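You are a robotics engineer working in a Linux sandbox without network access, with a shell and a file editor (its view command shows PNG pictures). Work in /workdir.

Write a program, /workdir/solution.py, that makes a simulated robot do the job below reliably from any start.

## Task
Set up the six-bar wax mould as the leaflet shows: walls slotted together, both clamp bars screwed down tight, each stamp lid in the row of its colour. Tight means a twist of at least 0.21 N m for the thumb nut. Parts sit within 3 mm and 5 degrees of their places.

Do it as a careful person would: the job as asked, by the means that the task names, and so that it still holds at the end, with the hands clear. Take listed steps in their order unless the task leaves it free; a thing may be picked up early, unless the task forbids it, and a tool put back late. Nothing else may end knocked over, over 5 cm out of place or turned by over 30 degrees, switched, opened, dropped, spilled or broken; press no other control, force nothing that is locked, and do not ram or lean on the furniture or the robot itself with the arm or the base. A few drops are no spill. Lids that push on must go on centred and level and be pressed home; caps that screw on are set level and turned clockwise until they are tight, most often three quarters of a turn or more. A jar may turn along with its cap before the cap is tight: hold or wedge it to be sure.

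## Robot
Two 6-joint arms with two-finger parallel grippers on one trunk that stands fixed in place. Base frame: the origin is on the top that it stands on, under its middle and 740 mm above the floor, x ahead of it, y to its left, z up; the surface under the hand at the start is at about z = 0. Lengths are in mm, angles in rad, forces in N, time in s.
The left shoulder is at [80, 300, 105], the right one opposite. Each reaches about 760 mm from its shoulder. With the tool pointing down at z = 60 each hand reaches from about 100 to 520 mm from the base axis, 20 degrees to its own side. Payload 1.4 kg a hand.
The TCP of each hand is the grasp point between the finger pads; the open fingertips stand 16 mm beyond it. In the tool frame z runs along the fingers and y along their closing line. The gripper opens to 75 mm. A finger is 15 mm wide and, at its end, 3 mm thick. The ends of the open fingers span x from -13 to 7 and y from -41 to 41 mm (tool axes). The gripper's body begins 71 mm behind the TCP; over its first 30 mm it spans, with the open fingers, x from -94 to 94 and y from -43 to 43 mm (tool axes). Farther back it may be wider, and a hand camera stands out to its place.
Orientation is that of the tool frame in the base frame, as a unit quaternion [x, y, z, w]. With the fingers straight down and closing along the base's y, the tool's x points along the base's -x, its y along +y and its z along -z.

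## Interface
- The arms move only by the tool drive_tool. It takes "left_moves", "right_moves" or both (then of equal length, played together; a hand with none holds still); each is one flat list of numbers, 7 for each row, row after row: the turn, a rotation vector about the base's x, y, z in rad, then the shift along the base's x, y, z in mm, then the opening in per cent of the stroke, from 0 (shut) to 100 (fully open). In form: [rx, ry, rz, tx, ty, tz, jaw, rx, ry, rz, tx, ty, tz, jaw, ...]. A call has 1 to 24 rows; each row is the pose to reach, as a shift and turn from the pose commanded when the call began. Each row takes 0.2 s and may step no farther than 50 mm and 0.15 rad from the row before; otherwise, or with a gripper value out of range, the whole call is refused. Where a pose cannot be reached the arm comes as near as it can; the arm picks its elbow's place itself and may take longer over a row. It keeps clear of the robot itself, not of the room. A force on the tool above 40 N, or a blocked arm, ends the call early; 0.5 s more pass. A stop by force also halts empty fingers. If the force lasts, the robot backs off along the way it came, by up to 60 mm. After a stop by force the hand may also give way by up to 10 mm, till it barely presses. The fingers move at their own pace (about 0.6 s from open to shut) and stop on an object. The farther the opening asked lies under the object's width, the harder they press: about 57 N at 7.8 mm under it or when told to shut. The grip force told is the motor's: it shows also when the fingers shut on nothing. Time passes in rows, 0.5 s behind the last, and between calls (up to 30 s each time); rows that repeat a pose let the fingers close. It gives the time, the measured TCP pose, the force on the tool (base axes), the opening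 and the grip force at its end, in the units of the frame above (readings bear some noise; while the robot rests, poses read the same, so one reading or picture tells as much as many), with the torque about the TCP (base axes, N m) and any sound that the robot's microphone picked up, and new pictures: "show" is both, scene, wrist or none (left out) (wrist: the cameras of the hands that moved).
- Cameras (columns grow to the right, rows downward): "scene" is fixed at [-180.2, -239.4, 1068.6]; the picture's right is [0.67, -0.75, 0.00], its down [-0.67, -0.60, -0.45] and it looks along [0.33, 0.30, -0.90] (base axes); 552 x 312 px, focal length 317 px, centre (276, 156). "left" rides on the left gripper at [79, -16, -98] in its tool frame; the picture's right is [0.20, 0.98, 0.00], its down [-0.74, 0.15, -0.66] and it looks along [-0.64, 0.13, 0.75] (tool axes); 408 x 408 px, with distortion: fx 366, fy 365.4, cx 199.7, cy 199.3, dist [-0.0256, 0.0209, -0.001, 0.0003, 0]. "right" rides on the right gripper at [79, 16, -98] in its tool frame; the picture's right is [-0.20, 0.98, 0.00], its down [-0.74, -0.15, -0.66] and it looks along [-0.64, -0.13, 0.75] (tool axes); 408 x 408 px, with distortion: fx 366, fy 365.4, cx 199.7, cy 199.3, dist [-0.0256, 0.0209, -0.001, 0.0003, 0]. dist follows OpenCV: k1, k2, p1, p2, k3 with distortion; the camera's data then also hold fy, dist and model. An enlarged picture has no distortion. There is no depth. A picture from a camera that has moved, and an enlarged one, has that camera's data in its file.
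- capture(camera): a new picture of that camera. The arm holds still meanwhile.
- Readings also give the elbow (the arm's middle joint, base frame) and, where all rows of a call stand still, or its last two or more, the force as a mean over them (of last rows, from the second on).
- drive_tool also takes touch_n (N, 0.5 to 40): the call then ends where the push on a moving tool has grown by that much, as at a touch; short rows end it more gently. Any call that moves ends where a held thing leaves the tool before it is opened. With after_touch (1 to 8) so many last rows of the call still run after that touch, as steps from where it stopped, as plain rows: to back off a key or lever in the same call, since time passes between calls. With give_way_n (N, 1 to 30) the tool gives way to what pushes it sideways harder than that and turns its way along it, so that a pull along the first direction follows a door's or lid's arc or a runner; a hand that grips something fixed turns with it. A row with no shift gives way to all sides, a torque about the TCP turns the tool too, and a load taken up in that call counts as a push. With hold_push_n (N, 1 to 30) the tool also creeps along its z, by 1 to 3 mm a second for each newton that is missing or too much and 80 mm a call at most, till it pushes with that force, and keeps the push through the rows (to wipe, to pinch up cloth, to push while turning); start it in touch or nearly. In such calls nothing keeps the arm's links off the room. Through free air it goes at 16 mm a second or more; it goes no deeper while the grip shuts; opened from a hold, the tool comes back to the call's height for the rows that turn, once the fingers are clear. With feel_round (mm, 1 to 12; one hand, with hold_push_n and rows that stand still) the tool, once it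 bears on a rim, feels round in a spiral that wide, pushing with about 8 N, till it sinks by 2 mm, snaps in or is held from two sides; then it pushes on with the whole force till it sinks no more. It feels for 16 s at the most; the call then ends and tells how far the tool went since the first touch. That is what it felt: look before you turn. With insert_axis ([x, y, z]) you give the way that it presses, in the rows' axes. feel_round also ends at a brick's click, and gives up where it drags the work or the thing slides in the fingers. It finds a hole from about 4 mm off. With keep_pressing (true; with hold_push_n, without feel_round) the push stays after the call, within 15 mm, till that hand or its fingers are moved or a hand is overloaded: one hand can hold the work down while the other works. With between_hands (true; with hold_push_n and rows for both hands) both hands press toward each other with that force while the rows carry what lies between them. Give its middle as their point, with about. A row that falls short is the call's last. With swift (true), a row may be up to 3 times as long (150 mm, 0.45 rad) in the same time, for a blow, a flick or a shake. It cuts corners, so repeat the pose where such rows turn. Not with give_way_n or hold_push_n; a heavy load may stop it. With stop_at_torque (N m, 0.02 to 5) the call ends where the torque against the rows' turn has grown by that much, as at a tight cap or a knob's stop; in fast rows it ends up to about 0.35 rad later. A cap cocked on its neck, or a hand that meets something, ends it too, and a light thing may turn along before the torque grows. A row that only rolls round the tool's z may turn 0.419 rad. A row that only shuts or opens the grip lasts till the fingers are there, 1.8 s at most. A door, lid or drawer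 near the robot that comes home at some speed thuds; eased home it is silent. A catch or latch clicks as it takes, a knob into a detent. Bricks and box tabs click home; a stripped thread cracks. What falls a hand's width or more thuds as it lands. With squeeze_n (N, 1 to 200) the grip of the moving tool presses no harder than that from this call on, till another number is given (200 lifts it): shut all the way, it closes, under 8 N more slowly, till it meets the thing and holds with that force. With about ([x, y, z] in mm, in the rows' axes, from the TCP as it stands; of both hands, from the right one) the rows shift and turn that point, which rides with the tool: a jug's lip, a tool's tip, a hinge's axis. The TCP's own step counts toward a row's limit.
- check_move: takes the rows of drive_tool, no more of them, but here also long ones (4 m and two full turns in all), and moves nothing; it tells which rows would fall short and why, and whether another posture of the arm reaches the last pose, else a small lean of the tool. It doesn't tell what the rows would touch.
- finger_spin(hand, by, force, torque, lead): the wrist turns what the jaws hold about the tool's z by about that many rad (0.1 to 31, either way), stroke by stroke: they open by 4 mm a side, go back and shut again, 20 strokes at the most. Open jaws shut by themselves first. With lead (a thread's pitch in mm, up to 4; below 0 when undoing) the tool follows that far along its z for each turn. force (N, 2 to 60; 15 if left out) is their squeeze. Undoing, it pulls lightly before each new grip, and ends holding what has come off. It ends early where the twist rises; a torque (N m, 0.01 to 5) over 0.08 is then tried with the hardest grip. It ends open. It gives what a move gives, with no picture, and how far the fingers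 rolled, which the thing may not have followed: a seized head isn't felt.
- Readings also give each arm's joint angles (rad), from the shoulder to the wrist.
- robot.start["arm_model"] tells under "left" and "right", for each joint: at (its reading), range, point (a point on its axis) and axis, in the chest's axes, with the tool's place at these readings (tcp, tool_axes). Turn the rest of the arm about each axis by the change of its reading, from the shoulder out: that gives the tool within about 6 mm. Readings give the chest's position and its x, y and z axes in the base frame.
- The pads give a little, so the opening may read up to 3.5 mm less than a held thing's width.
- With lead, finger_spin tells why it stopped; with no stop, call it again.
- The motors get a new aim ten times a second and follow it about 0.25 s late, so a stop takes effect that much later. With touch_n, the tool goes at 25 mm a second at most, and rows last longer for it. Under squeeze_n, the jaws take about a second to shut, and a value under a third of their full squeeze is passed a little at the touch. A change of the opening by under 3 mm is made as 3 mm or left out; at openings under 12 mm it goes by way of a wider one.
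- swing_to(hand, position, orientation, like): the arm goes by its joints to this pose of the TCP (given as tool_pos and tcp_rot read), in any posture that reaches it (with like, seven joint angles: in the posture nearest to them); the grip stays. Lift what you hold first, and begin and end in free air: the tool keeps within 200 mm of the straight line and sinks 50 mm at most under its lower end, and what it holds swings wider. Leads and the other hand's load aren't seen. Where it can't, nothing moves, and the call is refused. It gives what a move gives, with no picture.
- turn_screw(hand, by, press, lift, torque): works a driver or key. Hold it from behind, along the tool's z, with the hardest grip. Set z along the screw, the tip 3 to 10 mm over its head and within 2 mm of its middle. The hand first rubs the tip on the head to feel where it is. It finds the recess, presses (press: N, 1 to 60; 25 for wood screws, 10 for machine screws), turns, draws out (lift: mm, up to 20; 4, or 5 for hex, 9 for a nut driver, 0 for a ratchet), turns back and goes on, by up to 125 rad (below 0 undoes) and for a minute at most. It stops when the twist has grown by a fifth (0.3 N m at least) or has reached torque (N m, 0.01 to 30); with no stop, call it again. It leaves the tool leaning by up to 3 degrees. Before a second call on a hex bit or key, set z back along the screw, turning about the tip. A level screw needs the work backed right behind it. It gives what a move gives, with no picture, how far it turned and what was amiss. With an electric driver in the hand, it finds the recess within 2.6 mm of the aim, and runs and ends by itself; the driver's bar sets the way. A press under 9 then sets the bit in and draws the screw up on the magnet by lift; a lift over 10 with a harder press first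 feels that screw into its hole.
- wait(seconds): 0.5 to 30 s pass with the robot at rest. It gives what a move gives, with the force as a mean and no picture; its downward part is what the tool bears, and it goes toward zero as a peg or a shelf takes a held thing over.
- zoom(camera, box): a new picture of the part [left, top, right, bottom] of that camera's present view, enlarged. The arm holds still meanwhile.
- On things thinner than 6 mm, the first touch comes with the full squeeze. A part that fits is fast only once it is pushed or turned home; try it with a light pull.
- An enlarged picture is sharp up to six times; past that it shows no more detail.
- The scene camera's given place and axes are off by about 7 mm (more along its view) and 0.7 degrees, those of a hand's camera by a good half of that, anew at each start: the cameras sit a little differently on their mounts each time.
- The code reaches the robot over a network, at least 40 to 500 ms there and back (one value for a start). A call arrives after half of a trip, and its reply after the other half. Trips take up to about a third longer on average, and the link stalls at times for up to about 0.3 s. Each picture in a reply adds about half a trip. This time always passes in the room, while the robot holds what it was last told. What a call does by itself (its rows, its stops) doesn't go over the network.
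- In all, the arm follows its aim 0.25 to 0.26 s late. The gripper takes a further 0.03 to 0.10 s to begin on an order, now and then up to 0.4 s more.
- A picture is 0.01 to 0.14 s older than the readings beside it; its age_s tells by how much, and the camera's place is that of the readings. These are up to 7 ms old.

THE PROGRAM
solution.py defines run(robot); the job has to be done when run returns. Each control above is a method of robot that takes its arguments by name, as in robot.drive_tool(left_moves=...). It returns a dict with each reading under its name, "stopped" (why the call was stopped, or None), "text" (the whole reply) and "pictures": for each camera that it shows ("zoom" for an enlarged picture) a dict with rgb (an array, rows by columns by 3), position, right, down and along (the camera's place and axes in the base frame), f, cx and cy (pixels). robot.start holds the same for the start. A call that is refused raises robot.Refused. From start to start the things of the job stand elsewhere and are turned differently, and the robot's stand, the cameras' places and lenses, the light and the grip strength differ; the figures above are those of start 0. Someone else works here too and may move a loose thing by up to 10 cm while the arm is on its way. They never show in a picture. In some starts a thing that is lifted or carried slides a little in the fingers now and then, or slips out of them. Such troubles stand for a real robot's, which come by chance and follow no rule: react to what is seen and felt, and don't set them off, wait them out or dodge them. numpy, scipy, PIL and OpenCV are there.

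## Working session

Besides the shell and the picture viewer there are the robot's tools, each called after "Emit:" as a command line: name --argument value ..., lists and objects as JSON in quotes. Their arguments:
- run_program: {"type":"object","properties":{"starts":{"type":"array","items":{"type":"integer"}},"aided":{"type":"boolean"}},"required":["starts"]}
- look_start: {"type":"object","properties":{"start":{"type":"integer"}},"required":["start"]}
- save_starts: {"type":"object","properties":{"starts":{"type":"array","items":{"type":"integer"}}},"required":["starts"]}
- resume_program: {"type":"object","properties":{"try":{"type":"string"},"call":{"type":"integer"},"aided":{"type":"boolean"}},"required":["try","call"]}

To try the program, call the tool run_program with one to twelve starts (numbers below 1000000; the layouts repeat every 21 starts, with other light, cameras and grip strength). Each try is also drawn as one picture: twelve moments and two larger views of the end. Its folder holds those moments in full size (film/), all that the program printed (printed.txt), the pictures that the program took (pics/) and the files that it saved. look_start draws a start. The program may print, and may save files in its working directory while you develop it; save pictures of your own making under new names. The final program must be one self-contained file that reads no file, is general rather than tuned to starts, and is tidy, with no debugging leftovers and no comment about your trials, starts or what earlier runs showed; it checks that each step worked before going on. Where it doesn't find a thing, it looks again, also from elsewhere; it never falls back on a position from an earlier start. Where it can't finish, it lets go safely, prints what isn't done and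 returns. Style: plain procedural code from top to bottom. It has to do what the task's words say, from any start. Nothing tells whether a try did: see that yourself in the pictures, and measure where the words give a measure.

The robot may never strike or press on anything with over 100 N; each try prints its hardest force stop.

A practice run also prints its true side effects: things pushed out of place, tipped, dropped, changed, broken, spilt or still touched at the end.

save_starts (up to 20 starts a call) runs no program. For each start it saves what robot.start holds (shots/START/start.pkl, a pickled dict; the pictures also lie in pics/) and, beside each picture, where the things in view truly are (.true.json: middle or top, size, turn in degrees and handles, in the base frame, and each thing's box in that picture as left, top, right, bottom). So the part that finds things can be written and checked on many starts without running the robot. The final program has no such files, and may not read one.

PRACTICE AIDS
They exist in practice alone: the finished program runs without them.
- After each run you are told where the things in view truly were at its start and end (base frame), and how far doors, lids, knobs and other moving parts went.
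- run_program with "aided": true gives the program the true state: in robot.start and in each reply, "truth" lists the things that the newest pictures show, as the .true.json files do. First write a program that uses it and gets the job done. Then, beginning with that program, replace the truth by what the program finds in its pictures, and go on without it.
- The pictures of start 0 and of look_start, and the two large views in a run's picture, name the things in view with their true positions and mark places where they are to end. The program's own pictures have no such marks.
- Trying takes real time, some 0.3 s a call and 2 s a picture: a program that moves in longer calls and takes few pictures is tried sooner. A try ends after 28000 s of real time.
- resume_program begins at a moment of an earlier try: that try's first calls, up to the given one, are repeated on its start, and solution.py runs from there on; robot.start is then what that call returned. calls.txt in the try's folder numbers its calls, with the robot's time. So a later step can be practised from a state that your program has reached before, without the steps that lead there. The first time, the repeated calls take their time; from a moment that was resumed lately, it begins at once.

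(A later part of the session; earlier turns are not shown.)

```bash
cd /workdir; wc -l src/*.py dev/*.py; cat dev/whole.py; cat dev/lib.py; cat dev/rec.py
```

```text
    77 src/a_geom.py
   178 src/b_fit.py
   174 src/c_models.py
    68 src/d_kin.py
   141 src/e_room.py
   235 src/f_move.py
    97 src/g_sight.py
   132 src/h_spot.py
   202 src/i_survey.py
   181 src/j_plan.py
   193 src/k_pick.py
   206 src/l_place.py
   117 src/m_main.py
    54 dev/base.py
    19 dev/build.py
     2 dev/ed.py
   166 dev/lib.py
    25 dev/rec.py
     3 dev/whole.py
  2270 total
import sys; sys.path.insert(0,'/workdir/dev')
import lib
def run(robot): lib.whole(robot)
import sys,glob,pickle
for _f in sorted(glob.glob('/workdir/src/*.py')): exec(compile(open(_f).read(),_f,'exec'))
np.set_printoptions(precision=2,suppress=True,linewidth=170)
def wrap(angle, period=2*np.pi): return (angle+period/2)%period-period/2
def draw(view,bodies,scale=2,spacing=5,cols=((0,255,255),(255,0,255),(255,255,0),(0,255,0))):
    im=cv2.resize(view['rgb'][:,:,::-1],None,fx=scale,fy=scale,interpolation=cv2.INTER_CUBIC)
    for k,(m,T) in enumerate(bodies):
        idx,P,al=edge_points(view,m,T,[b for j,b in enumerate(bodies) if j!=k],spacing)
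        for u in (project(view,P)+.5)*scale-.5:
            cv2.circle(im,(int(round(u[0]*16)),int(round(u[1]*16))),12,cols[k%len(cols)],-1,cv2.LINE_AA,4)
    return im
def sheet(ims,cols,out='/workdir/tmp/a.png',scale=1):
    if scale!=1: ims=[cv2.resize(i,None,fx=scale,fy=scale,interpolation=cv2.INTER_AREA) for i in ims]
    h=max(i.shape[0] for i in ims); w=max(i.shape[1] for i in ims); rows=(len(ims)+cols-1)//cols
    M=np.zeros((rows*h,cols*w,3),np.uint8)
    for k,i in enumerate(ims): M[k//cols*h:k//cols*h+i.shape[0],k%cols*w:k%cols*w+i.shape[1]]=i
    cv2.imwrite(out,M)
def label(im,t):
    cv2.putText(im,t,(4,16),0,0.55,(0,0,0),3); cv2.putText(im,t,(4,16),0,0.55,(255,255,255),1); return im
def shots(run):
    log=pickle.load(open(f'/workdir/runs/{run}/log.pkl','rb')); last={}; out=[]
    for i,(n,k,o) in enumerate(log):
        last={**last,**{a:b for a,b in o.items() if a!='pictures' and b is not None}}
        for c,p in (o.get('pictures') or {}).items():
            out.append(dict(i=i,cam=k.get('camera',c),zoom=c=='zoom',pic=p,last=last))
    return out
def toolT(last,h):
    T=np.eye(4);T[:3,:3]=Rotation.from_quat(last[h+'_tcp_rot']).as_matrix();T[:3,3]=last[h+'_tool_pos'];return T
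def rough_fingers(op,m=2):
    pcs=[]
    for s in (1,-1):
        h=op/2
        def ring(z,x0,x1,t): return [(x,s*y,z) for x in (x0-m,x1+m) for y in (h-m,h+t+m)]
        pcs+=[solid(ring(16+m,-5,5,3)+ring(-8,-14,7,7)),solid(ring(-8,-14,7,7)+ring(-55,-70,10,28))]
    pcs.append(block((-94,14),(-48,48),(-110,-58)))
    return join(pcs)
def measure(items,build,P0,free,names,iters=4,others=lambda i:[],fixed_sigma=(3,1),damp=1e-2,pose_prior=1e-3):
    """items: list of [view, T]; refine geometry params jointly (Schur complement)."""
    P=np.array(P0,float)
    for it in range(iters):
        M=build(P); dM=[]
        for k in free:
            Q=P.copy(); Q[k]+=1e-4; N=build(Q)
            if len(N['points'])!=len(M['points']): Q[k]-=2e-4; N=build(Q); dM.append((M['points']-N['points'])/1e-4)
            else: dM.append((N['points']-M['points'])/1e-4)
        dM=np.stack(dM,-1); H=np.eye(len(free))*damp; g=np.zeros(len(free)); mets=[]
        for i,item in enumerate(items):
            vs,T=item
            r=fit(vs,M,T,doubt(T,T,[fixed_sigma[0]/3]*3,[fixed_sigma[1]/3]*3),others(i)); item[1]=T=r['T']; mets.append(r['met'])
            A=[];b=[];w=[]
            for v in vs:
                mv,pl,st,idx=edge_search(v,M,T,others(i),6,4)
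                sh=st*np.exp(-.5*(pl/(2.5 if it<iters-2 else 1.2))**2); sh/=sh.sum(1,keepdims=True)+.08
                A.append(np.hstack([mv,np.einsum('ni,nik->nk',mv[:,:3]@T[:3,:3],dM[idx])])); b.append((sh*pl).sum(1)); w.append(sh.sum(1))
            A=np.vstack(A);b=np.concatenate(b);w=np.concatenate(w)
            h=(A.T*w)@A; q=A.T@b; S=np.linalg.solve(h[:6,:6]+np.eye(6)*pose_prior,h[:6,6:])
            H+=h[6:,6:]-h[6:,:6]@S; g+=q[6:]-S.T@q[:6]
        P[free]+=np.linalg.solve(H,g)
        print('%.3f'%np.mean(mets),' '.join('%s=%.2f'%(names[k],P[k]) for k in free))
    return P
def survey_views(s,run='013'):
    out=pickle.load(open(f'/workdir/runs/{run}_start{s}/views.pkl','rb')); V=[]
    for o in out:
        rgb=o['rgb']; tone=cv2.GaussianBlur(rgb.astype(np.float32),(0,0),0.6)
        V.append(dict(o,tone=tone,size=np.array([408,408]),blind=[(hand_screen(75),o['tool'])]))
    return V
KIND={'long mould wall':'long wall','short mould wall':'short wall','clamp bar':'bar','thumb nut':'nut','stamp lid':'lid'}
def true_things(V):
    T={}
    for v in V:
        for t in v['truth']: T[(t['name'],tuple(t['centre']))]=t
    S=V[0]['plate']@inverse(flat(*V[0]['true_plate']))
    return [dict(kind=KIND[t['name']],T=S@flat(*t['centre'][:2],t['foot_top_z'][0],t['yaw']*DEG)) for t in T.values()]
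def new_job(robot):
    job={'robot':robot,'arms':[new_arm(robot,h) for h in HANDS],'mould':MODELS['plate'],'things':[]}
    suppose(job,flat(300,0)); return job
def save(job,name=None):
    j={k:v for k,v in job.items() if k!='robot'}
    pickle.dump(j,open(name or 'ck_%d.pkl'%job['robot'].n,'wb'))
def load(path,robot):
    job=pickle.load(open(path,'rb')); job['robot']=robot
    for a in job['arms']: a.setdefault('failed',[])
    return job
def truth_report(job,truth):
    out=[]
    for t in truth:
        k=KIND.get(t['name'])
        if not k: continue
        c=[np.linalg.norm(x['T'][:2,3]-t['centre'][:2]) for x in job['things'] if x['kind']==k]
        out.append(min(c) if c else 999)
    return np.round(out)
def retone(v):
    v['tone']=cv2.GaussianBlur(v['rgb'].astype(np.float32),(0,0),0.6); return v
def lastck(run):
    import re
    return max(glob.glob(f'/workdir/runs/{run}/ck_*.pkl'),key=lambda f:int(re.findall(r'ck_(\d+)',f)[0]))
import os
_fit=fit; DEV={'robot':None,'k':0,'on':False}
def fit(views,model,guess,doubts,others=()):
    r=_fit(views,model,guess,doubts,others)
    if DEV['on']:
        os.makedirs('fits',exist_ok=True); DEV['k']+=1
        name=next((k for k,m in MODELS.items() if m is model),'mould'); g=gap(guess,r['T'])
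        im=draw(views[0],[(model,r['T'])]+[(dict(m,points=m['points'][:0],along=m['along'][:0],round=m['round'][:0],faces=m['faces'][:0]),T) for m,T in others],scale=1.5,spacing=7)
        t='%d %s met %.2f n %d off %.1f x %.2f'%(DEV['robot'].n,name,r['met'],r['count'],r['off'],r['across'])
        cv2.imwrite('fits/%04d_%03d_%s.jpg'%(DEV['robot'].n,DEV['k'],name.replace(' ','')),label(im,t))
        open('fits.txt','a').write('%s %s %s\n'%(t,g[:3],g[3:]/DEG))
        pickle.dump(dict(view={k:v for k,v in views[0].items() if k not in ('tone','arm','colours','open')},model=name if name!='mould' else model,guess=guess,doubts=doubts,others=others,r=r),open('fits/%04d_%03d.pkl'%(DEV['robot'].n,DEV['k']),'wb')) if DEV.get('pk') else 0
    return r
def watch(robot,pk=False): DEV.update(robot=robot,on=True,pk=pk)
def peek(job,arm,target,dist=260,slope=45,boxes=((0,0,408,408),(140,110,270,240)),name='peek',bearing=None,extra=()):
    """debug: look at target with this arm without parking the other"""
    o=other_arm(job,arm); bends,tool=body_of(o,o['q'])
    B=[BENCH]+TRUNK+boxes_of(job['things']+job['fixtures'])+[rod(a,b,45) for a,b in zip(bends,bends[1:])]+[box(tool,(-94,112),(-85,85),(-170,16))]
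    best=None
    for d,sl,be,ro in product((dist,dist+60,dist+120),(slope,slope+10,slope+25),range(0,360,15),range(-120,121,30)):
        cam=pose(target)@attitude(be*DEG,(90-sl)*DEG)@pose(turn=(0,0,(90+ro)*DEG))@pose((0,0,-d),(-0.15,0,0))
        q,sp=solve(arm,cam@inverse(arm['mount']))
        c=(d-dist)/60+(sl-slope)/10+(0 if bearing is None else abs(wrap((be-bearing)*DEG))*3)+abs(ro)/200
        if sp>0 and (best is None or c<best[0]) and room_at(arm,q,B)>25: best=c,q
    swing(job,arm,best[1]); v=look(job,arm); u=project(v,np.array([target]))[0]
    ims=[v['rgb'][:,:,::-1]]
    for half in extra or (110,45):
        b=[int(x) for x in np.r_[np.clip(u-half,0,408-2*half),np.clip(u-half,0,408-2*half)+2*half]]
        ims.append(job['robot'].zoom(camera=arm['hand'],box=b)['pictures']['zoom']['rgb'][:,:,::-1])
    sheet([cv2.resize(np.ascontiguousarray(i),(540,540)) for i in ims],3,out=name+'.png'); return v
def resync(job,start):
    note(job,start)
    for a in job['arms']: a['aim']=a['q']

import time as _time
LOG=[]
def note_(*a):
    t=' '.join(('%.1f'%x if isinstance(x,float) else str(x)) for x in a)
    open('log.txt','a').write('%d   %s\n'%(DEV['robot'].n,t))
def note_sighting(kind,found,suit):
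    if DEV['on'] and (kind in FALLEN or DEV.get('sight')): note_('sighting',kind,found['T'][:3,3].round(),'yaw %.0f met %.2f suit %.2f loose %.1f'%(yaw_of(found['T'])/DEG,found['met'],suit,found['loose']))
def note_views(job,views):
    job['_views']=len(views); pickle.dump([{k:x for k,x in v.items() if k not in('tone','colours','open')} for v in views],open('views.pkl','wb'))
    note_('survey views',len(views),'lacking',lacking(job),job['rows'])
def note_move(job,m,goal):
    save(job)
    note_('MOVE',m['thing']['kind'],m['start'][:2,3].round(),'->',goal[:2,3],'relay %s'%m['end'][:2,3] if m['relay'] else '','cost %.1f'%m['cost'],m['arm']['hand'],'spot %.0f tilt %.0f bank %.0f head %.0f'%(m['grasp'][0,3],np.arcsin(-m['grasp'][2,0])/DEG,np.arcsin(m['grasp'][2,1])/DEG,(yaw_of(m['start']@m['grasp'])/DEG+180)%360),'t %.0f'%(_time.time()-DEV.setdefault('t0',_time.time())))
def note_outcome(job,m,o):
    k=m['thing']['kind']; tr=[(x['centre'],x['yaw'],x['tilt']) for x in job['robot'].seen if KIND.get(x['name'])==part_of(k) and np.linalg.norm(np.array(x['centre'][:2])-m['end'][:2,3])<30]
    note_('OUTCOME',o,tr)
    if not o and not (m['relay'] and o is False): print(job['robot'].n,k,'outcome',o,tr)
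def carry_on(robot,ck,pk=False):
    """continue a job from a checkpoint"""
    from rec import Rec
    import re
    robot=Rec(robot); robot.n=int(re.findall(r'ck_(\d+)',ck)[0]); job=load('/workdir/runs/'+ck,robot); watch(robot,pk)
    if not any(f['kind']=='rack' for f in job['fixtures']): job['fixtures'].insert(1,{'kind':'rack','T':job['plate']})
    job.pop('views',None)
    steps=[s for s in places(job) if not any(t['set'] and t['kind']==s[0] and np.linalg.norm(t['T'][:3,3]-(job['plate']@s[2])[:3,3])<12 for t in job['things'])]
    return job,steps
def finish(job,steps):
    while steps and fill(job,*steps[0]): steps.pop(0)
    for a in job['arms']: park(job,a)
    print('left',[s[0] for s in steps]); save(job)
_run=run
def whole(robot):
    from rec import Rec,Enough
    robot=Rec(robot); watch(robot)
    try: _run(robot)
    except Enough: print('CALL LIMIT')
"""Development wrapper: records every call."""
import pickle
class Enough(Exception): pass
class Rec:
    limit=2200; trace=True
    def __init__(s,robot): s.r=robot; s.start=robot.start; s.Refused=robot.Refused; s.n=0; s.truth={}; s.note(robot.start); s.last=robot.start
    def note(s,o):
        s.seen=o.get('truth') or []
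        if isinstance(s.seen,dict): s.seen=s.seen.get('things',s.seen)
    def __getattr__(s,name):
        f=getattr(s.r,name)
        def g(**k):
            s.n+=1
            if s.n>s.limit: raise Enough()
            o=f(**k); s.last=o
            if o.get('truth') is not None: s.note(o)
            if o.get('stopped'): print(s.n,'STOPPED',name,o['stopped'][:110]); open('log.txt','a').write('%d STOPPED %s\n'%(s.n,o['stopped']))
            for h in ('left','right'):
                F=o.get(h+'_wrist_force')
                if F is not None and sum(x*x for x in F)>22**2: open('log.txt','a').write('%d   FORCE %s %s %s\n'%(s.n,h,F,o.get(h+'_joint angles')))
            if s.trace and name=='drive_tool':
                h=[x for x in k if x.endswith('_moves')][0][:-6]
                open('trace.txt','a').write('%d rows %d last %s F %s M %s q %s jaw %s\n'%(s.n,len(k[h+'_moves'])//7,[round(x,3) for x in k[h+'_moves'][-7:]],o[h+'_wrist_force'],o[h+'_moment'],o[h+'_joint angles'],o[h+'_opening']))
            return o
        return g
```

```bash
cd /workdir; cat src/a_geom.py src/b_fit.py src/c_models.py
```

```text
"""Sets up the six-bar wax mould: walls, clamp bars, thumb nuts, stamp lids.

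Every part is found by fitting a model of its edges to the pictures. A held part and the mould
are fitted in the same picture of the hand's camera, and the hand is moved by their difference.
Lengths are in mm; a pose is a 4 x 4 matrix in the base frame.
"""
from functools import cache
from itertools import chain, islice, product

import cv2
import numpy as np
from scipy.linalg import block_diag
from scipy.ndimage import gaussian_filter1d
from scipy.optimize import linear_sum_assignment
from scipy.spatial import ConvexHull
from scipy.spatial.transform import Rotation

DEG = np.pi / 180
UP = np.array([0.0, 0.0, 1.0])


# ---------------------------------------------------------------- poses

def pose(shift=(0, 0, 0), turn=(0, 0, 0)):
    T = np.eye(4)
    T[:3, :3] = Rotation.from_rotvec(turn).as_matrix()
    T[:3, 3] = shift
    return T


def flat(x, y, z=0.0, yaw=0.0):
    return pose((x, y, z), (0, 0, yaw))


def inverse(T):
    S = np.eye(4)
    S[:3, :3] = T[:3, :3].T
    S[:3, 3] = -T[:3, :3].T @ T[:3, 3]
    return S


def carry(T, points):
    return np.asarray(points, float) @ T[:3, :3].T + T[:3, 3]


def nudge(T, twist):
    """Shifts T and turns it about its own origin, both in base axes."""
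    S = pose(T[:3, 3] + twist[:3], twist[3:])
    S[:3, :3] = S[:3, :3] @ T[:3, :3]
    return S


def gap(A, B):
    """The twist that takes A to B."""
    turn = Rotation.from_matrix(B[:3, :3] @ A[:3, :3].T).as_rotvec()
    return np.concatenate([B[:3, 3] - A[:3, 3], turn])


def raised(T, height, way=UP):
    return pose(height * way) @ T


def yaw_of(T):
    return np.arctan2(T[1, 0], T[0, 0])


def levelled(T, z):
    return flat(T[0, 3], T[1, 3], z, yaw_of(T))


def doubt(T, about, shift, turn):
    """The twists of T that one sigma of shift (mm) and turn (degrees) of the frame `about` give."""
    axes = about[:3, :3]
    turns = axes * (np.asarray(turn, float) * DEG)
    swing = np.cross(turns.T, T[:3, 3] - about[:3, 3]).T
    return np.block([[axes * np.asarray(shift, float), swing], [np.zeros((3, 3)), turns]])


# ---------------------------------------------------------------- fitting a model to pictures

def make_view(picture, camera):
    """A picture without distortion, with the pose of its camera."""
    rgb = np.ascontiguousarray(picture["rgb"], dtype=np.uint8)
    f, centre = picture["f"], np.array([picture["cx"], picture["cy"]]) - 0.5
    if picture.get("dist") is not None:
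        lens = np.array([[f, 0, centre[0]], [0, picture.get("fy", f), centre[1]], [0, 0, 1]])
        ideal = np.array([[f, 0, centre[0]], [0, f, centre[1]], [0, 0, 1]])
        maps = cv2.initUndistortRectifyMap(lens, np.asarray(picture["dist"], float), None, ideal,
                                           rgb.shape[1::-1], cv2.CV_32FC1)
        rgb = cv2.remap(rgb, *maps, cv2.INTER_CUBIC, borderMode=cv2.BORDER_REPLICATE)
    return {"rgb": rgb, "f": f, "centre": centre, "T": camera, "size": np.array(rgb.shape[1::-1]), "blind": []}


def given_pose(picture):
    T = np.eye(4)
    axes = np.column_stack([picture["right"], picture["down"], picture["along"]])
    T[:3, :3] = Rotation.from_matrix(axes).as_matrix()
    T[:3, 3] = picture["position"]
    return T


def project(view, points):
    local = carry(inverse(view["T"]), points)
    return local[..., :2] / np.maximum(local[..., 2:], 1e-3) * view["f"] + view["centre"]


def on_level(view, pixels, z):
    """Where the rays through these pixels meet the level z."""
    plane = (np.asarray(pixels, float) - view["centre"]) / view["f"]
    rays = np.concatenate([plane, np.ones_like(plane[..., :1])], -1) @ view["T"][:3, :3].T
    eye = view["T"][:3, 3]
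    return eye + rays * (z - eye[2]) / np.minimum(rays[..., 2:], -1e-3)


def hidden(eye, points, bodies):
    """Which points lie behind one of the bodies, each a (model, pose)."""
    behind = np.zeros(len(points), bool)
    for model, T in bodies:
        back = inverse(T)
        start = carry(back, eye)
        rays = carry(back, points) - start
        for planes in model["solids"]:
            depth = -(planes[:, :3] @ start + planes[:, 3])
            rate = rays @ planes[:, :3].T
            cut = depth / np.where(np.abs(rate) < 1e-9, 1e-9, rate)
            enters = np.where(rate < -1e-9, cut, 0).max(1, initial=0)
            leaves = np.where(rate > -1e-9, cut, 1).min(1, initial=1)
            behind |= enters < leaves
    return behind


def in_sight(view, points, bodies, border=3):
    pixels = project(view, points)
    seen = ((pixels > border) & (pixels < view["size"] - 1 - border)).all(1)
    seen &= carry(inverse(view["T"]), points)[:, 2] > 20
    seen[seen] = ~hidden(view["T"][:3, 3], points[seen], bodies + view["blind"])
    return seen


def edge_points(view, model, T, others, spacing):
    """Points on the edges that the view shows, about `spacing` pixels apart."""
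    points, along = carry(T, model["points"]), model["along"] @ T[:3, :3].T
    sight = carry(inverse(T), view["T"][:3, 3]) - model["points"]
    facing = np.einsum("nij,nj->ni", model["faces"], sight) > 0
    shown = np.where(model["round"], facing[:, 0] != facing[:, 1], facing.any(1))
    stride = project(view, points + along) - project(view, points)
    length = np.linalg.norm(stride, axis=1) + 1e-9
    count = np.floor(np.cumsum(np.minimum(length / spacing, 1) * shown) + 1e-6)
    index = np.flatnonzero(np.diff(count, prepend=0) > 0)
    index = index[in_sight(view, points[index], [(model, T)] + others)]
    return index, points[index], stride[index] / length[index, None]


def edge_search(view, model, T, others, reach, spacing):
    """For each edge point: the picture's edges across it, and how a twist of T moves it."""
    index, points, along = edge_points(view, model, T, others, spacing)
    steps = np.arange(-reach - 2, reach + 3, dtype=float)
    if not len(index):
        return np.zeros((0, 6)), np.zeros((0, len(steps) - 4)), np.zeros((0, len(steps) - 4)), index
    across = np.column_stack([-along[:, 1], along[:, 0]])
    lines = project(view, points)[:, None] + across[:, None] * steps[:, None]
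    smooth, tone = cv2.GaussianBlur(view["rgb"].astype(np.float32), (0, 0), 0.6), 0
    for side in (-2, -1, 0, 1, 2):
        grid = (lines + side * along[:, None]).astype(np.float32)
        tone = tone + cv2.remap(smooth, grid, None, cv2.INTER_LINEAR, borderMode=cv2.BORDER_REPLICATE) / 5
    rise = (tone[:, 2:] - tone[:, :-2]) / 2
    slope, contrast = np.linalg.norm(rise, axis=2), np.linalg.norm(40 * rise / (tone[:, 1:-1] + 25), axis=2)
    before, here, after = slope[:, :-2], slope[:, 1:-1], slope[:, 2:]
    floor = 2 * np.quantile(contrast, 0.3) + 0.15
    strength = np.maximum(contrast[:, 1:-1] - floor, 0) * ((here >= before) & (here > after))
    strength = strength / (strength + floor + 0.8)
    place = steps[2:-2] + np.clip(0.5 * (after - before) / np.maximum(2 * here - before - after, 1e-6), -0.5, 0.5)
    local = carry(inverse(view["T"]), points)
    lean = -(across * local[:, :2]).sum(1) / local[:, 2]
    pull = np.column_stack([across, lean]) * view["f"] / local[:, 2:] @ view["T"][:3, :3].T
    return np.hstack([pull, np.cross(points - T[:3, 3], pull)]), place, strength, index


def say_of(moves):
    """Weights that give the few edges across a long part a say beside the many along it."""
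    leverage = np.einsum("ni,ni->n", moves @ np.linalg.inv(moves.T @ moves + 30 * np.eye(6)), moves) ** 0.6
    return leverage / leverage.sum()


def agreement(moves, strength, steps, blur):
    """For each of the steps, how well the moved edges meet the picture's."""
    reach = strength.shape[1] // 2
    field = np.pad(np.minimum(gaussian_filter1d(strength, blur, axis=1) * blur * 2.5, 0.8), ((0, 0), (1, 1)))
    at = np.clip(np.rint(steps @ moves.T) + reach + 1, 0, 2 * reach + 2).astype(int)
    return field[np.arange(len(moves)), at] @ say_of(moves)


def best_guess(moves, strength, start):
    """Searches all that the doubt allows for the pose whose edges meet most of the picture's."""
    random = np.random.default_rng(0)
    pool = np.vstack([start, 1.3 * random.standard_normal((1500, 6))])
    scatter = np.sqrt((moves ** 2).sum(1).mean())
    stiffness, ways = np.linalg.eigh(moves.T @ moves / len(moves))
    for blur in np.geomspace(max(scatter / 3, 1.5), 1.0, 6):
        score = agreement(moves, strength, pool - start, blur) - 0.004 * (pool ** 2).sum(1)
        best = pool[np.argsort(-score)[:30]]
        stride = np.minimum(0.6 * blur / np.sqrt(np.maximum(stiffness, 1e-9)), 0.5)
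        jumps = (random.standard_normal((600, 6)) * random.uniform(0.2, 1, (600, 1)) * stride) @ ways.T
        pool = np.vstack([best, np.repeat(best, 20, axis=0) + jumps])
    return best[0]


def best_slide(moves, strength, start, ways):
    """Searches along each of the ways, in which a long part slides without its long edges moving."""
    steps = np.vstack([np.outer(np.linspace(-5, 5, 301), way / np.linalg.norm(way)) for way in ways.T])
    score = agreement(moves, strength, steps, 1.0) - 0.002 * ((start + steps) ** 2).sum(1)
    return start + steps[np.argmax(score)]


def polish(moves, place, strength, start, widths):
    """Least squares on the nearest edges. Returns the result, its information and each point's weight."""
    z = start
    for width in np.repeat(widths, 3):
        miss = place - (moves @ (z - start))[:, None]
        share = strength * np.exp(-0.5 * (miss / width) ** 2)
        share /= share.sum(1, keepdims=True) + 0.08
        weight = share.sum(1)
        sure = np.eye(6) + 0.7 * (moves.T * weight) @ moves
        z = z + np.linalg.solve(sure, 0.7 * moves.T @ (share * miss).sum(1) - z)
    return z, sure, weight


def fit(views, model, guess, doubts, others=()):
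    """The model's pose in views of one camera. Returns it with its scatter, and the share of edges that it meets:
    of all, and of those that lie across its x or y."""
    spread, ways = np.linalg.eigh(doubts @ doubts.T + 1e-12 * np.eye(6))
    basis, z = ways * np.sqrt(np.abs(spread)), np.zeros(6)
    moves = edge_search(views[0], model, guess, list(others), 1, 10)[0] @ basis
    wide = int(np.clip(3 * np.quantile(np.linalg.norm(moves, axis=1), 0.8), 6, 70)) if len(moves) else 6
    stages = (("search", wide), ("search", max(wide // 3, 6)), ("rough", 6), ("slide", wide), ("rough", 6),
              ("near", 6), ("fine", 6))
    for stage, reach in stages:
        T = nudge(guess, basis @ z)
        used = views if stage in ("near", "fine") else views[:1]
        found = [edge_search(view, model, T, list(others), reach, 7 if stage == "search" else 5) for view in used]
        moves, place, strength = (np.vstack([part[k] for part in found]) for k in range(3))
        slides, moves = (moves[:, :3] @ T[:3, :2]) ** 2, moves @ basis
        if len(moves) < 8:
            return {"T": guess, "met": 0.0, "across": 0.0, "count": 0, "cov": basis @ basis.T, "off": 0.0}
        if stage == "search":
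            z = best_guess(moves, strength, z)
        elif stage == "slide":
            z = best_slide(moves, strength, z, np.linalg.solve(basis, np.vstack([T[:3, :2], np.zeros((3, 2))])))
        else:
            widths = {"rough": (2, 1.5, 1.2), "near": (2.5, 1.8, 1.3, 1), "fine": (1, 0.8, 0.8)}[stage]
            z, sure, weight = polish(moves, place, strength, z, widths)
    met = weight > 0.5
    return {"T": nudge(guess, basis @ z), "met": met @ say_of(moves), "across": (met @ slides / (slides.sum(0) + 1e-9)).min(),
            "count": len(moves), "cov": basis @ np.linalg.inv(sure) @ basis.T, "off": float(np.linalg.norm(z))}


# ---------------------------------------------------------------- models of the parts

def edge(start, end, face_a=UP, face_b=UP, rounded=False):
    """Sample points of one edge, with the normals of the two faces that meet there."""
    start, end = np.array(start, float), np.array(end, float)
    length = np.linalg.norm(end - start)
    margin = 0.7 if length > 4 else 0.0
    count = max(int(length / 0.7), 1)
    step = (end - start) * (1 - 2 * margin / length) / count
    points = start + (end - start) * margin / length + step * (np.arange(count)[:, None] + 0.5)
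    return {"points": points, "along": np.tile(step, (count, 1)), "round": np.full(count, rounded),
            "faces": np.tile(np.array([face_a, face_b], float), (count, 1, 1)), "solids": []}


def solid(corners, shrink=0.25):
    """A convex piece that hides what lies behind it."""
    planes = np.unique(ConvexHull(corners).equations.round(5), axis=0) + [0, 0, 0, shrink]
    return {"points": np.zeros((0, 3)), "along": np.zeros((0, 3)), "round": np.zeros(0, bool),
            "faces": np.zeros((0, 2, 3)), "solids": [planes]}


def corners_of(xs, ys, zs):
    return np.array([(x, y, z) for x in xs for y in ys for z in zs], float)


def block(xs, ys, zs):
    return solid(corners_of(xs, ys, zs))


def join(pieces):
    model = {key: np.concatenate([piece[key] for piece in pieces]) for key in ("points", "along", "round", "faces")}
    model["solids"] = [planes for piece in pieces for planes in piece["solids"]]
    return model


def placed(model, T):
    turn = T[:3, :3].T
    solids = [np.column_stack([p[:, :3] @ turn, p[:, 3] - p[:, :3] @ turn @ T[:3, 3]]) for p in model["solids"]]
    return {"points": carry(T, model["points"]), "along": model["along"] @ turn, "round": model["round"],
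            "faces": model["faces"] @ turn, "solids": solids}


def prism(outline, low, high, rounded=False, rims=(True, True), sides=True):
    """The edges of an upright prism on an anticlockwise outline; a clockwise one makes a hole."""
    outline = np.array(outline, float)
    ahead = np.roll(outline, -1, axis=0)
    normals = np.cross(np.pad(ahead - outline, ((0, 0), (0, 1))), UP)
    pieces = []
    for z, cap, wanted in zip((low, high), (-UP, UP), rims):
        if wanted:
            pieces += [edge([*a, z], [*b, z], normal, cap) for a, b, normal in zip(outline, ahead, normals)]
    if sides:
        pieces += [edge([*a, low], [*a, high], normals[k - 1], normals[k], rounded) for k, a in enumerate(outline)]
    return join(pieces)


def oblong(half_x, half_y, x=0.0, y=0.0):
    return np.array([(-1, -1), (1, -1), (1, 1), (-1, 1)]) * [half_x, half_y] + [x, y]


def circle(radius, x=0.0, y=0.0, count=40):
    angles = np.arange(count) * 2 * np.pi / count
    return np.column_stack([x + radius * np.cos(angles), y + radius * np.sin(angles)])


def drawn(outline, z):
    """An outline on a level face."""
    return join([edge([*a, z], [*b, z]) for a, b in zip(outline, np.roll(outline, -1, axis=0))])


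def peg(radius, low, high, x=0.0, y=0.0, rims=(True, True)):
    body = [(*point, z) for point in circle(radius, x, y, 10) for z in (low, high)]
    return join([prism(circle(radius, x, y), low, high, True, rims), solid(body)])


PLATE_TOP, GROOVE_FLOOR, WALL_TOP, STUD_TOP = 16.0, 10.0, 44.0, 64.0
BAR_SEAT, NUT_SEAT, LID_SEAT = 38.0, 50.0, 38.0
GROOVES, NOTCHES, STUDS = (-63.0, 0.0, 63.0), (-135.0, -45.0, 45.0, 135.0), (-78.0, 78.0)
ROWS, LABEL_X = (-90.0, 0.0, 90.0), -100.3


def plate_model():
    half_x, half_y, slot_x, slot_y = 109.5, 164.7, 4.4, 151.4
    pieces = [prism(oblong(half_x, half_y), 0, PLATE_TOP)]
    for x in GROOVES:
        slot = oblong(slot_x, slot_y, x)
        pieces += [prism(slot[::-1], GROOVE_FLOOR, PLATE_TOP, rims=(False, True), sides=False), drawn(slot, GROOVE_FLOOR)]
    banks = [-half_x] + [x + side for x in GROOVES for side in (-slot_x, slot_x)] + [half_x]
    pieces += [block(banks[k:k + 2], (-half_y, half_y), (0, PLATE_TOP)) for k in (0, 2, 4, 6)]
    pieces += [block((-half_x, half_x), (s * slot_y, s * half_y), (0, PLATE_TOP)) for s in (-1, 1)]
    pieces += [drawn(oblong(7.6, 34.9, LABEL_X, y), PLATE_TOP) for y in ROWS]
    pieces += [peg(3.8, PLATE_TOP, STUD_TOP - 0.5, x, 0, (False, True)) for x in STUDS]
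    pieces += [peg(4.8, PLATE_TOP, PLATE_TOP + 1.5, x, y, (False, True)) for x, y in oblong(99, 155)]
    return join(pieces)


def notched(notches):
    """Corners of a wall's notches as (place along the wall, depth)."""
    return [(x + side, depth) for x in notches
            for side, depth in ((-6.4, 0), (-4.4, 2.5), (-4.4, 14.5), (4.4, 14.5), (4.4, 2.5), (6.4, 0))]


def wall_model(outline, blocks):
    edges = placed(prism(outline, -4, 4), pose(turn=(np.pi / 2, 0, 0)))
    return join([edges] + [block(xs, (-4, 4), zs) for xs, zs in blocks])


def long_wall_model():
    outline = [(-151, 0), (151, 0), (151, 34)] + [(x, 34 - d) for x, d in notched(NOTCHES)[::-1]] + [(-151, 34)]
    teeth = [-151] + [x + side for x in NOTCHES for side in (-4.4, 4.4)] + [151]
    model = wall_model(outline, [((-151, 151), (0, 19.5))])
    tops = [np.vstack([corners_of((a, b), (-4, 4), (19, 31.5)), corners_of((a + 2, b - 2), (-4, 4), (34,))])
            for a, b in zip(teeth[::2], teeth[1::2])]
    return join([model] + [solid(top) for top in tops])


def short_wall_model():
    outline = [(-89, 0)] + notched(GROOVES) + [(89, 0), (89, 22), (67.4, 22), (67.4, 28), (-67.4, 28), (-67.4, 22), (-89, 22)]
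    teeth = [-89] + [x + side for x in GROOVES for side in (-4.4, 4.4)] + [89]
    model = wall_model(outline, [((-89, 89), (14.5, 22)), ((-67.4, 67.4), (21, 28))])
    feet = [np.vstack([corners_of((a, b), (-4, 4), (2.5, 15)), corners_of((a + 2, b - 2), (-4, 4), (0,))])
            for a, b in zip(teeth[::2], teeth[1::2])]
    return join([model] + [solid(foot) for foot in feet])


def bar_model():
    """Only its outline shows, and a side that is seen at a grazing angle mirrors the background."""
    edges = prism(oblong(147, 9.95), 0, 12)
    edges["round"][:] = True
    edges["faces"][..., 2] -= 0.22 * np.linalg.norm(edges["faces"][..., :2], axis=2)
    return join([edges, drawn(circle(5.0), 12), block((-147, 147), (-10, 10), (0, 12))])


def nut_model():
    head = prism(circle(13.6), 6.2, 16, True)
    chamfer = head["faces"][:, 1, 2] > 0.5
    head["faces"][chamfer, 1] = head["faces"][chamfer, 0] / np.linalg.norm(head["faces"][chamfer, 0], axis=1, keepdims=True) + UP
    body = solid([(*point, z) for point in circle(13.6, count=10) for z in (5, 16)])
    return join([head, body, drawn(circle(12.6), 17), drawn(circle(4.5), 16.2)])


def lid_model():
    return join([prism(oblong(43.5, 30), 6, 10), block((-43.5, 43.5), (-30, 30), (6, 10)), peg(9, 10, 31.5)])


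MODELS = {"plate": plate_model(), "long wall": long_wall_model(), "short wall": short_wall_model(),
          "bar": bar_model(), "nut": nut_model(), "lid": lid_model()}
WALLS = ("long wall", "short wall")

# A part that has fallen over counts as a kind of its own; this gives the part, and its pose in that kind's frame.
FALLEN = {"flat long wall": ("long wall", pose((0, -17, 4), (-np.pi / 2, 0, 0))),
          "flat short wall": ("short wall", pose((0, -14, 4), (-np.pi / 2, 0, 0))),
          "upturned nut": ("nut", pose((0, 0, 17), (np.pi, 0, 0))),
          "rolled nut": ("nut", pose((-11.6, 0, 13.6), (0, np.pi / 2, 0)))}
COLLAR = join([peg(8, 0, 6.2, rims=(True, False)), placed(drawn(circle(4.5), 0), pose(turn=(np.pi, 0, 0)))])
MODELS |= {kind: placed(join([MODELS[part]] + [COLLAR] * (part == "nut")), T) for kind, (part, T) in FALLEN.items()}

# The least turn about the upright, in degrees, after which a kind looks the same.
SYMMETRY = dict.fromkeys(MODELS, 180) | dict.fromkeys(FALLEN, 360) | {"nut": 15, "upturned nut": 15}

# The width of each kind between the pads.
WIDTHS = {"long wall": 8.0, "short wall": 8.0, "bar": 20.0, "nut": 27.0, "lid": 17.5,
          "flat long wall": 34.0, "flat short wall": 28.0, "upturned nut": 27.0, "rolled nut": 27.0}


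def part_of(kind):
    return FALLEN[kind][0] if kind in FALLEN else kind


def twins(kind, T):
    """The poses that look the same as T."""
    return [T @ flat(0, 0, 0, turn * DEG) for turn in range(0, 360, SYMMETRY[kind])]
```

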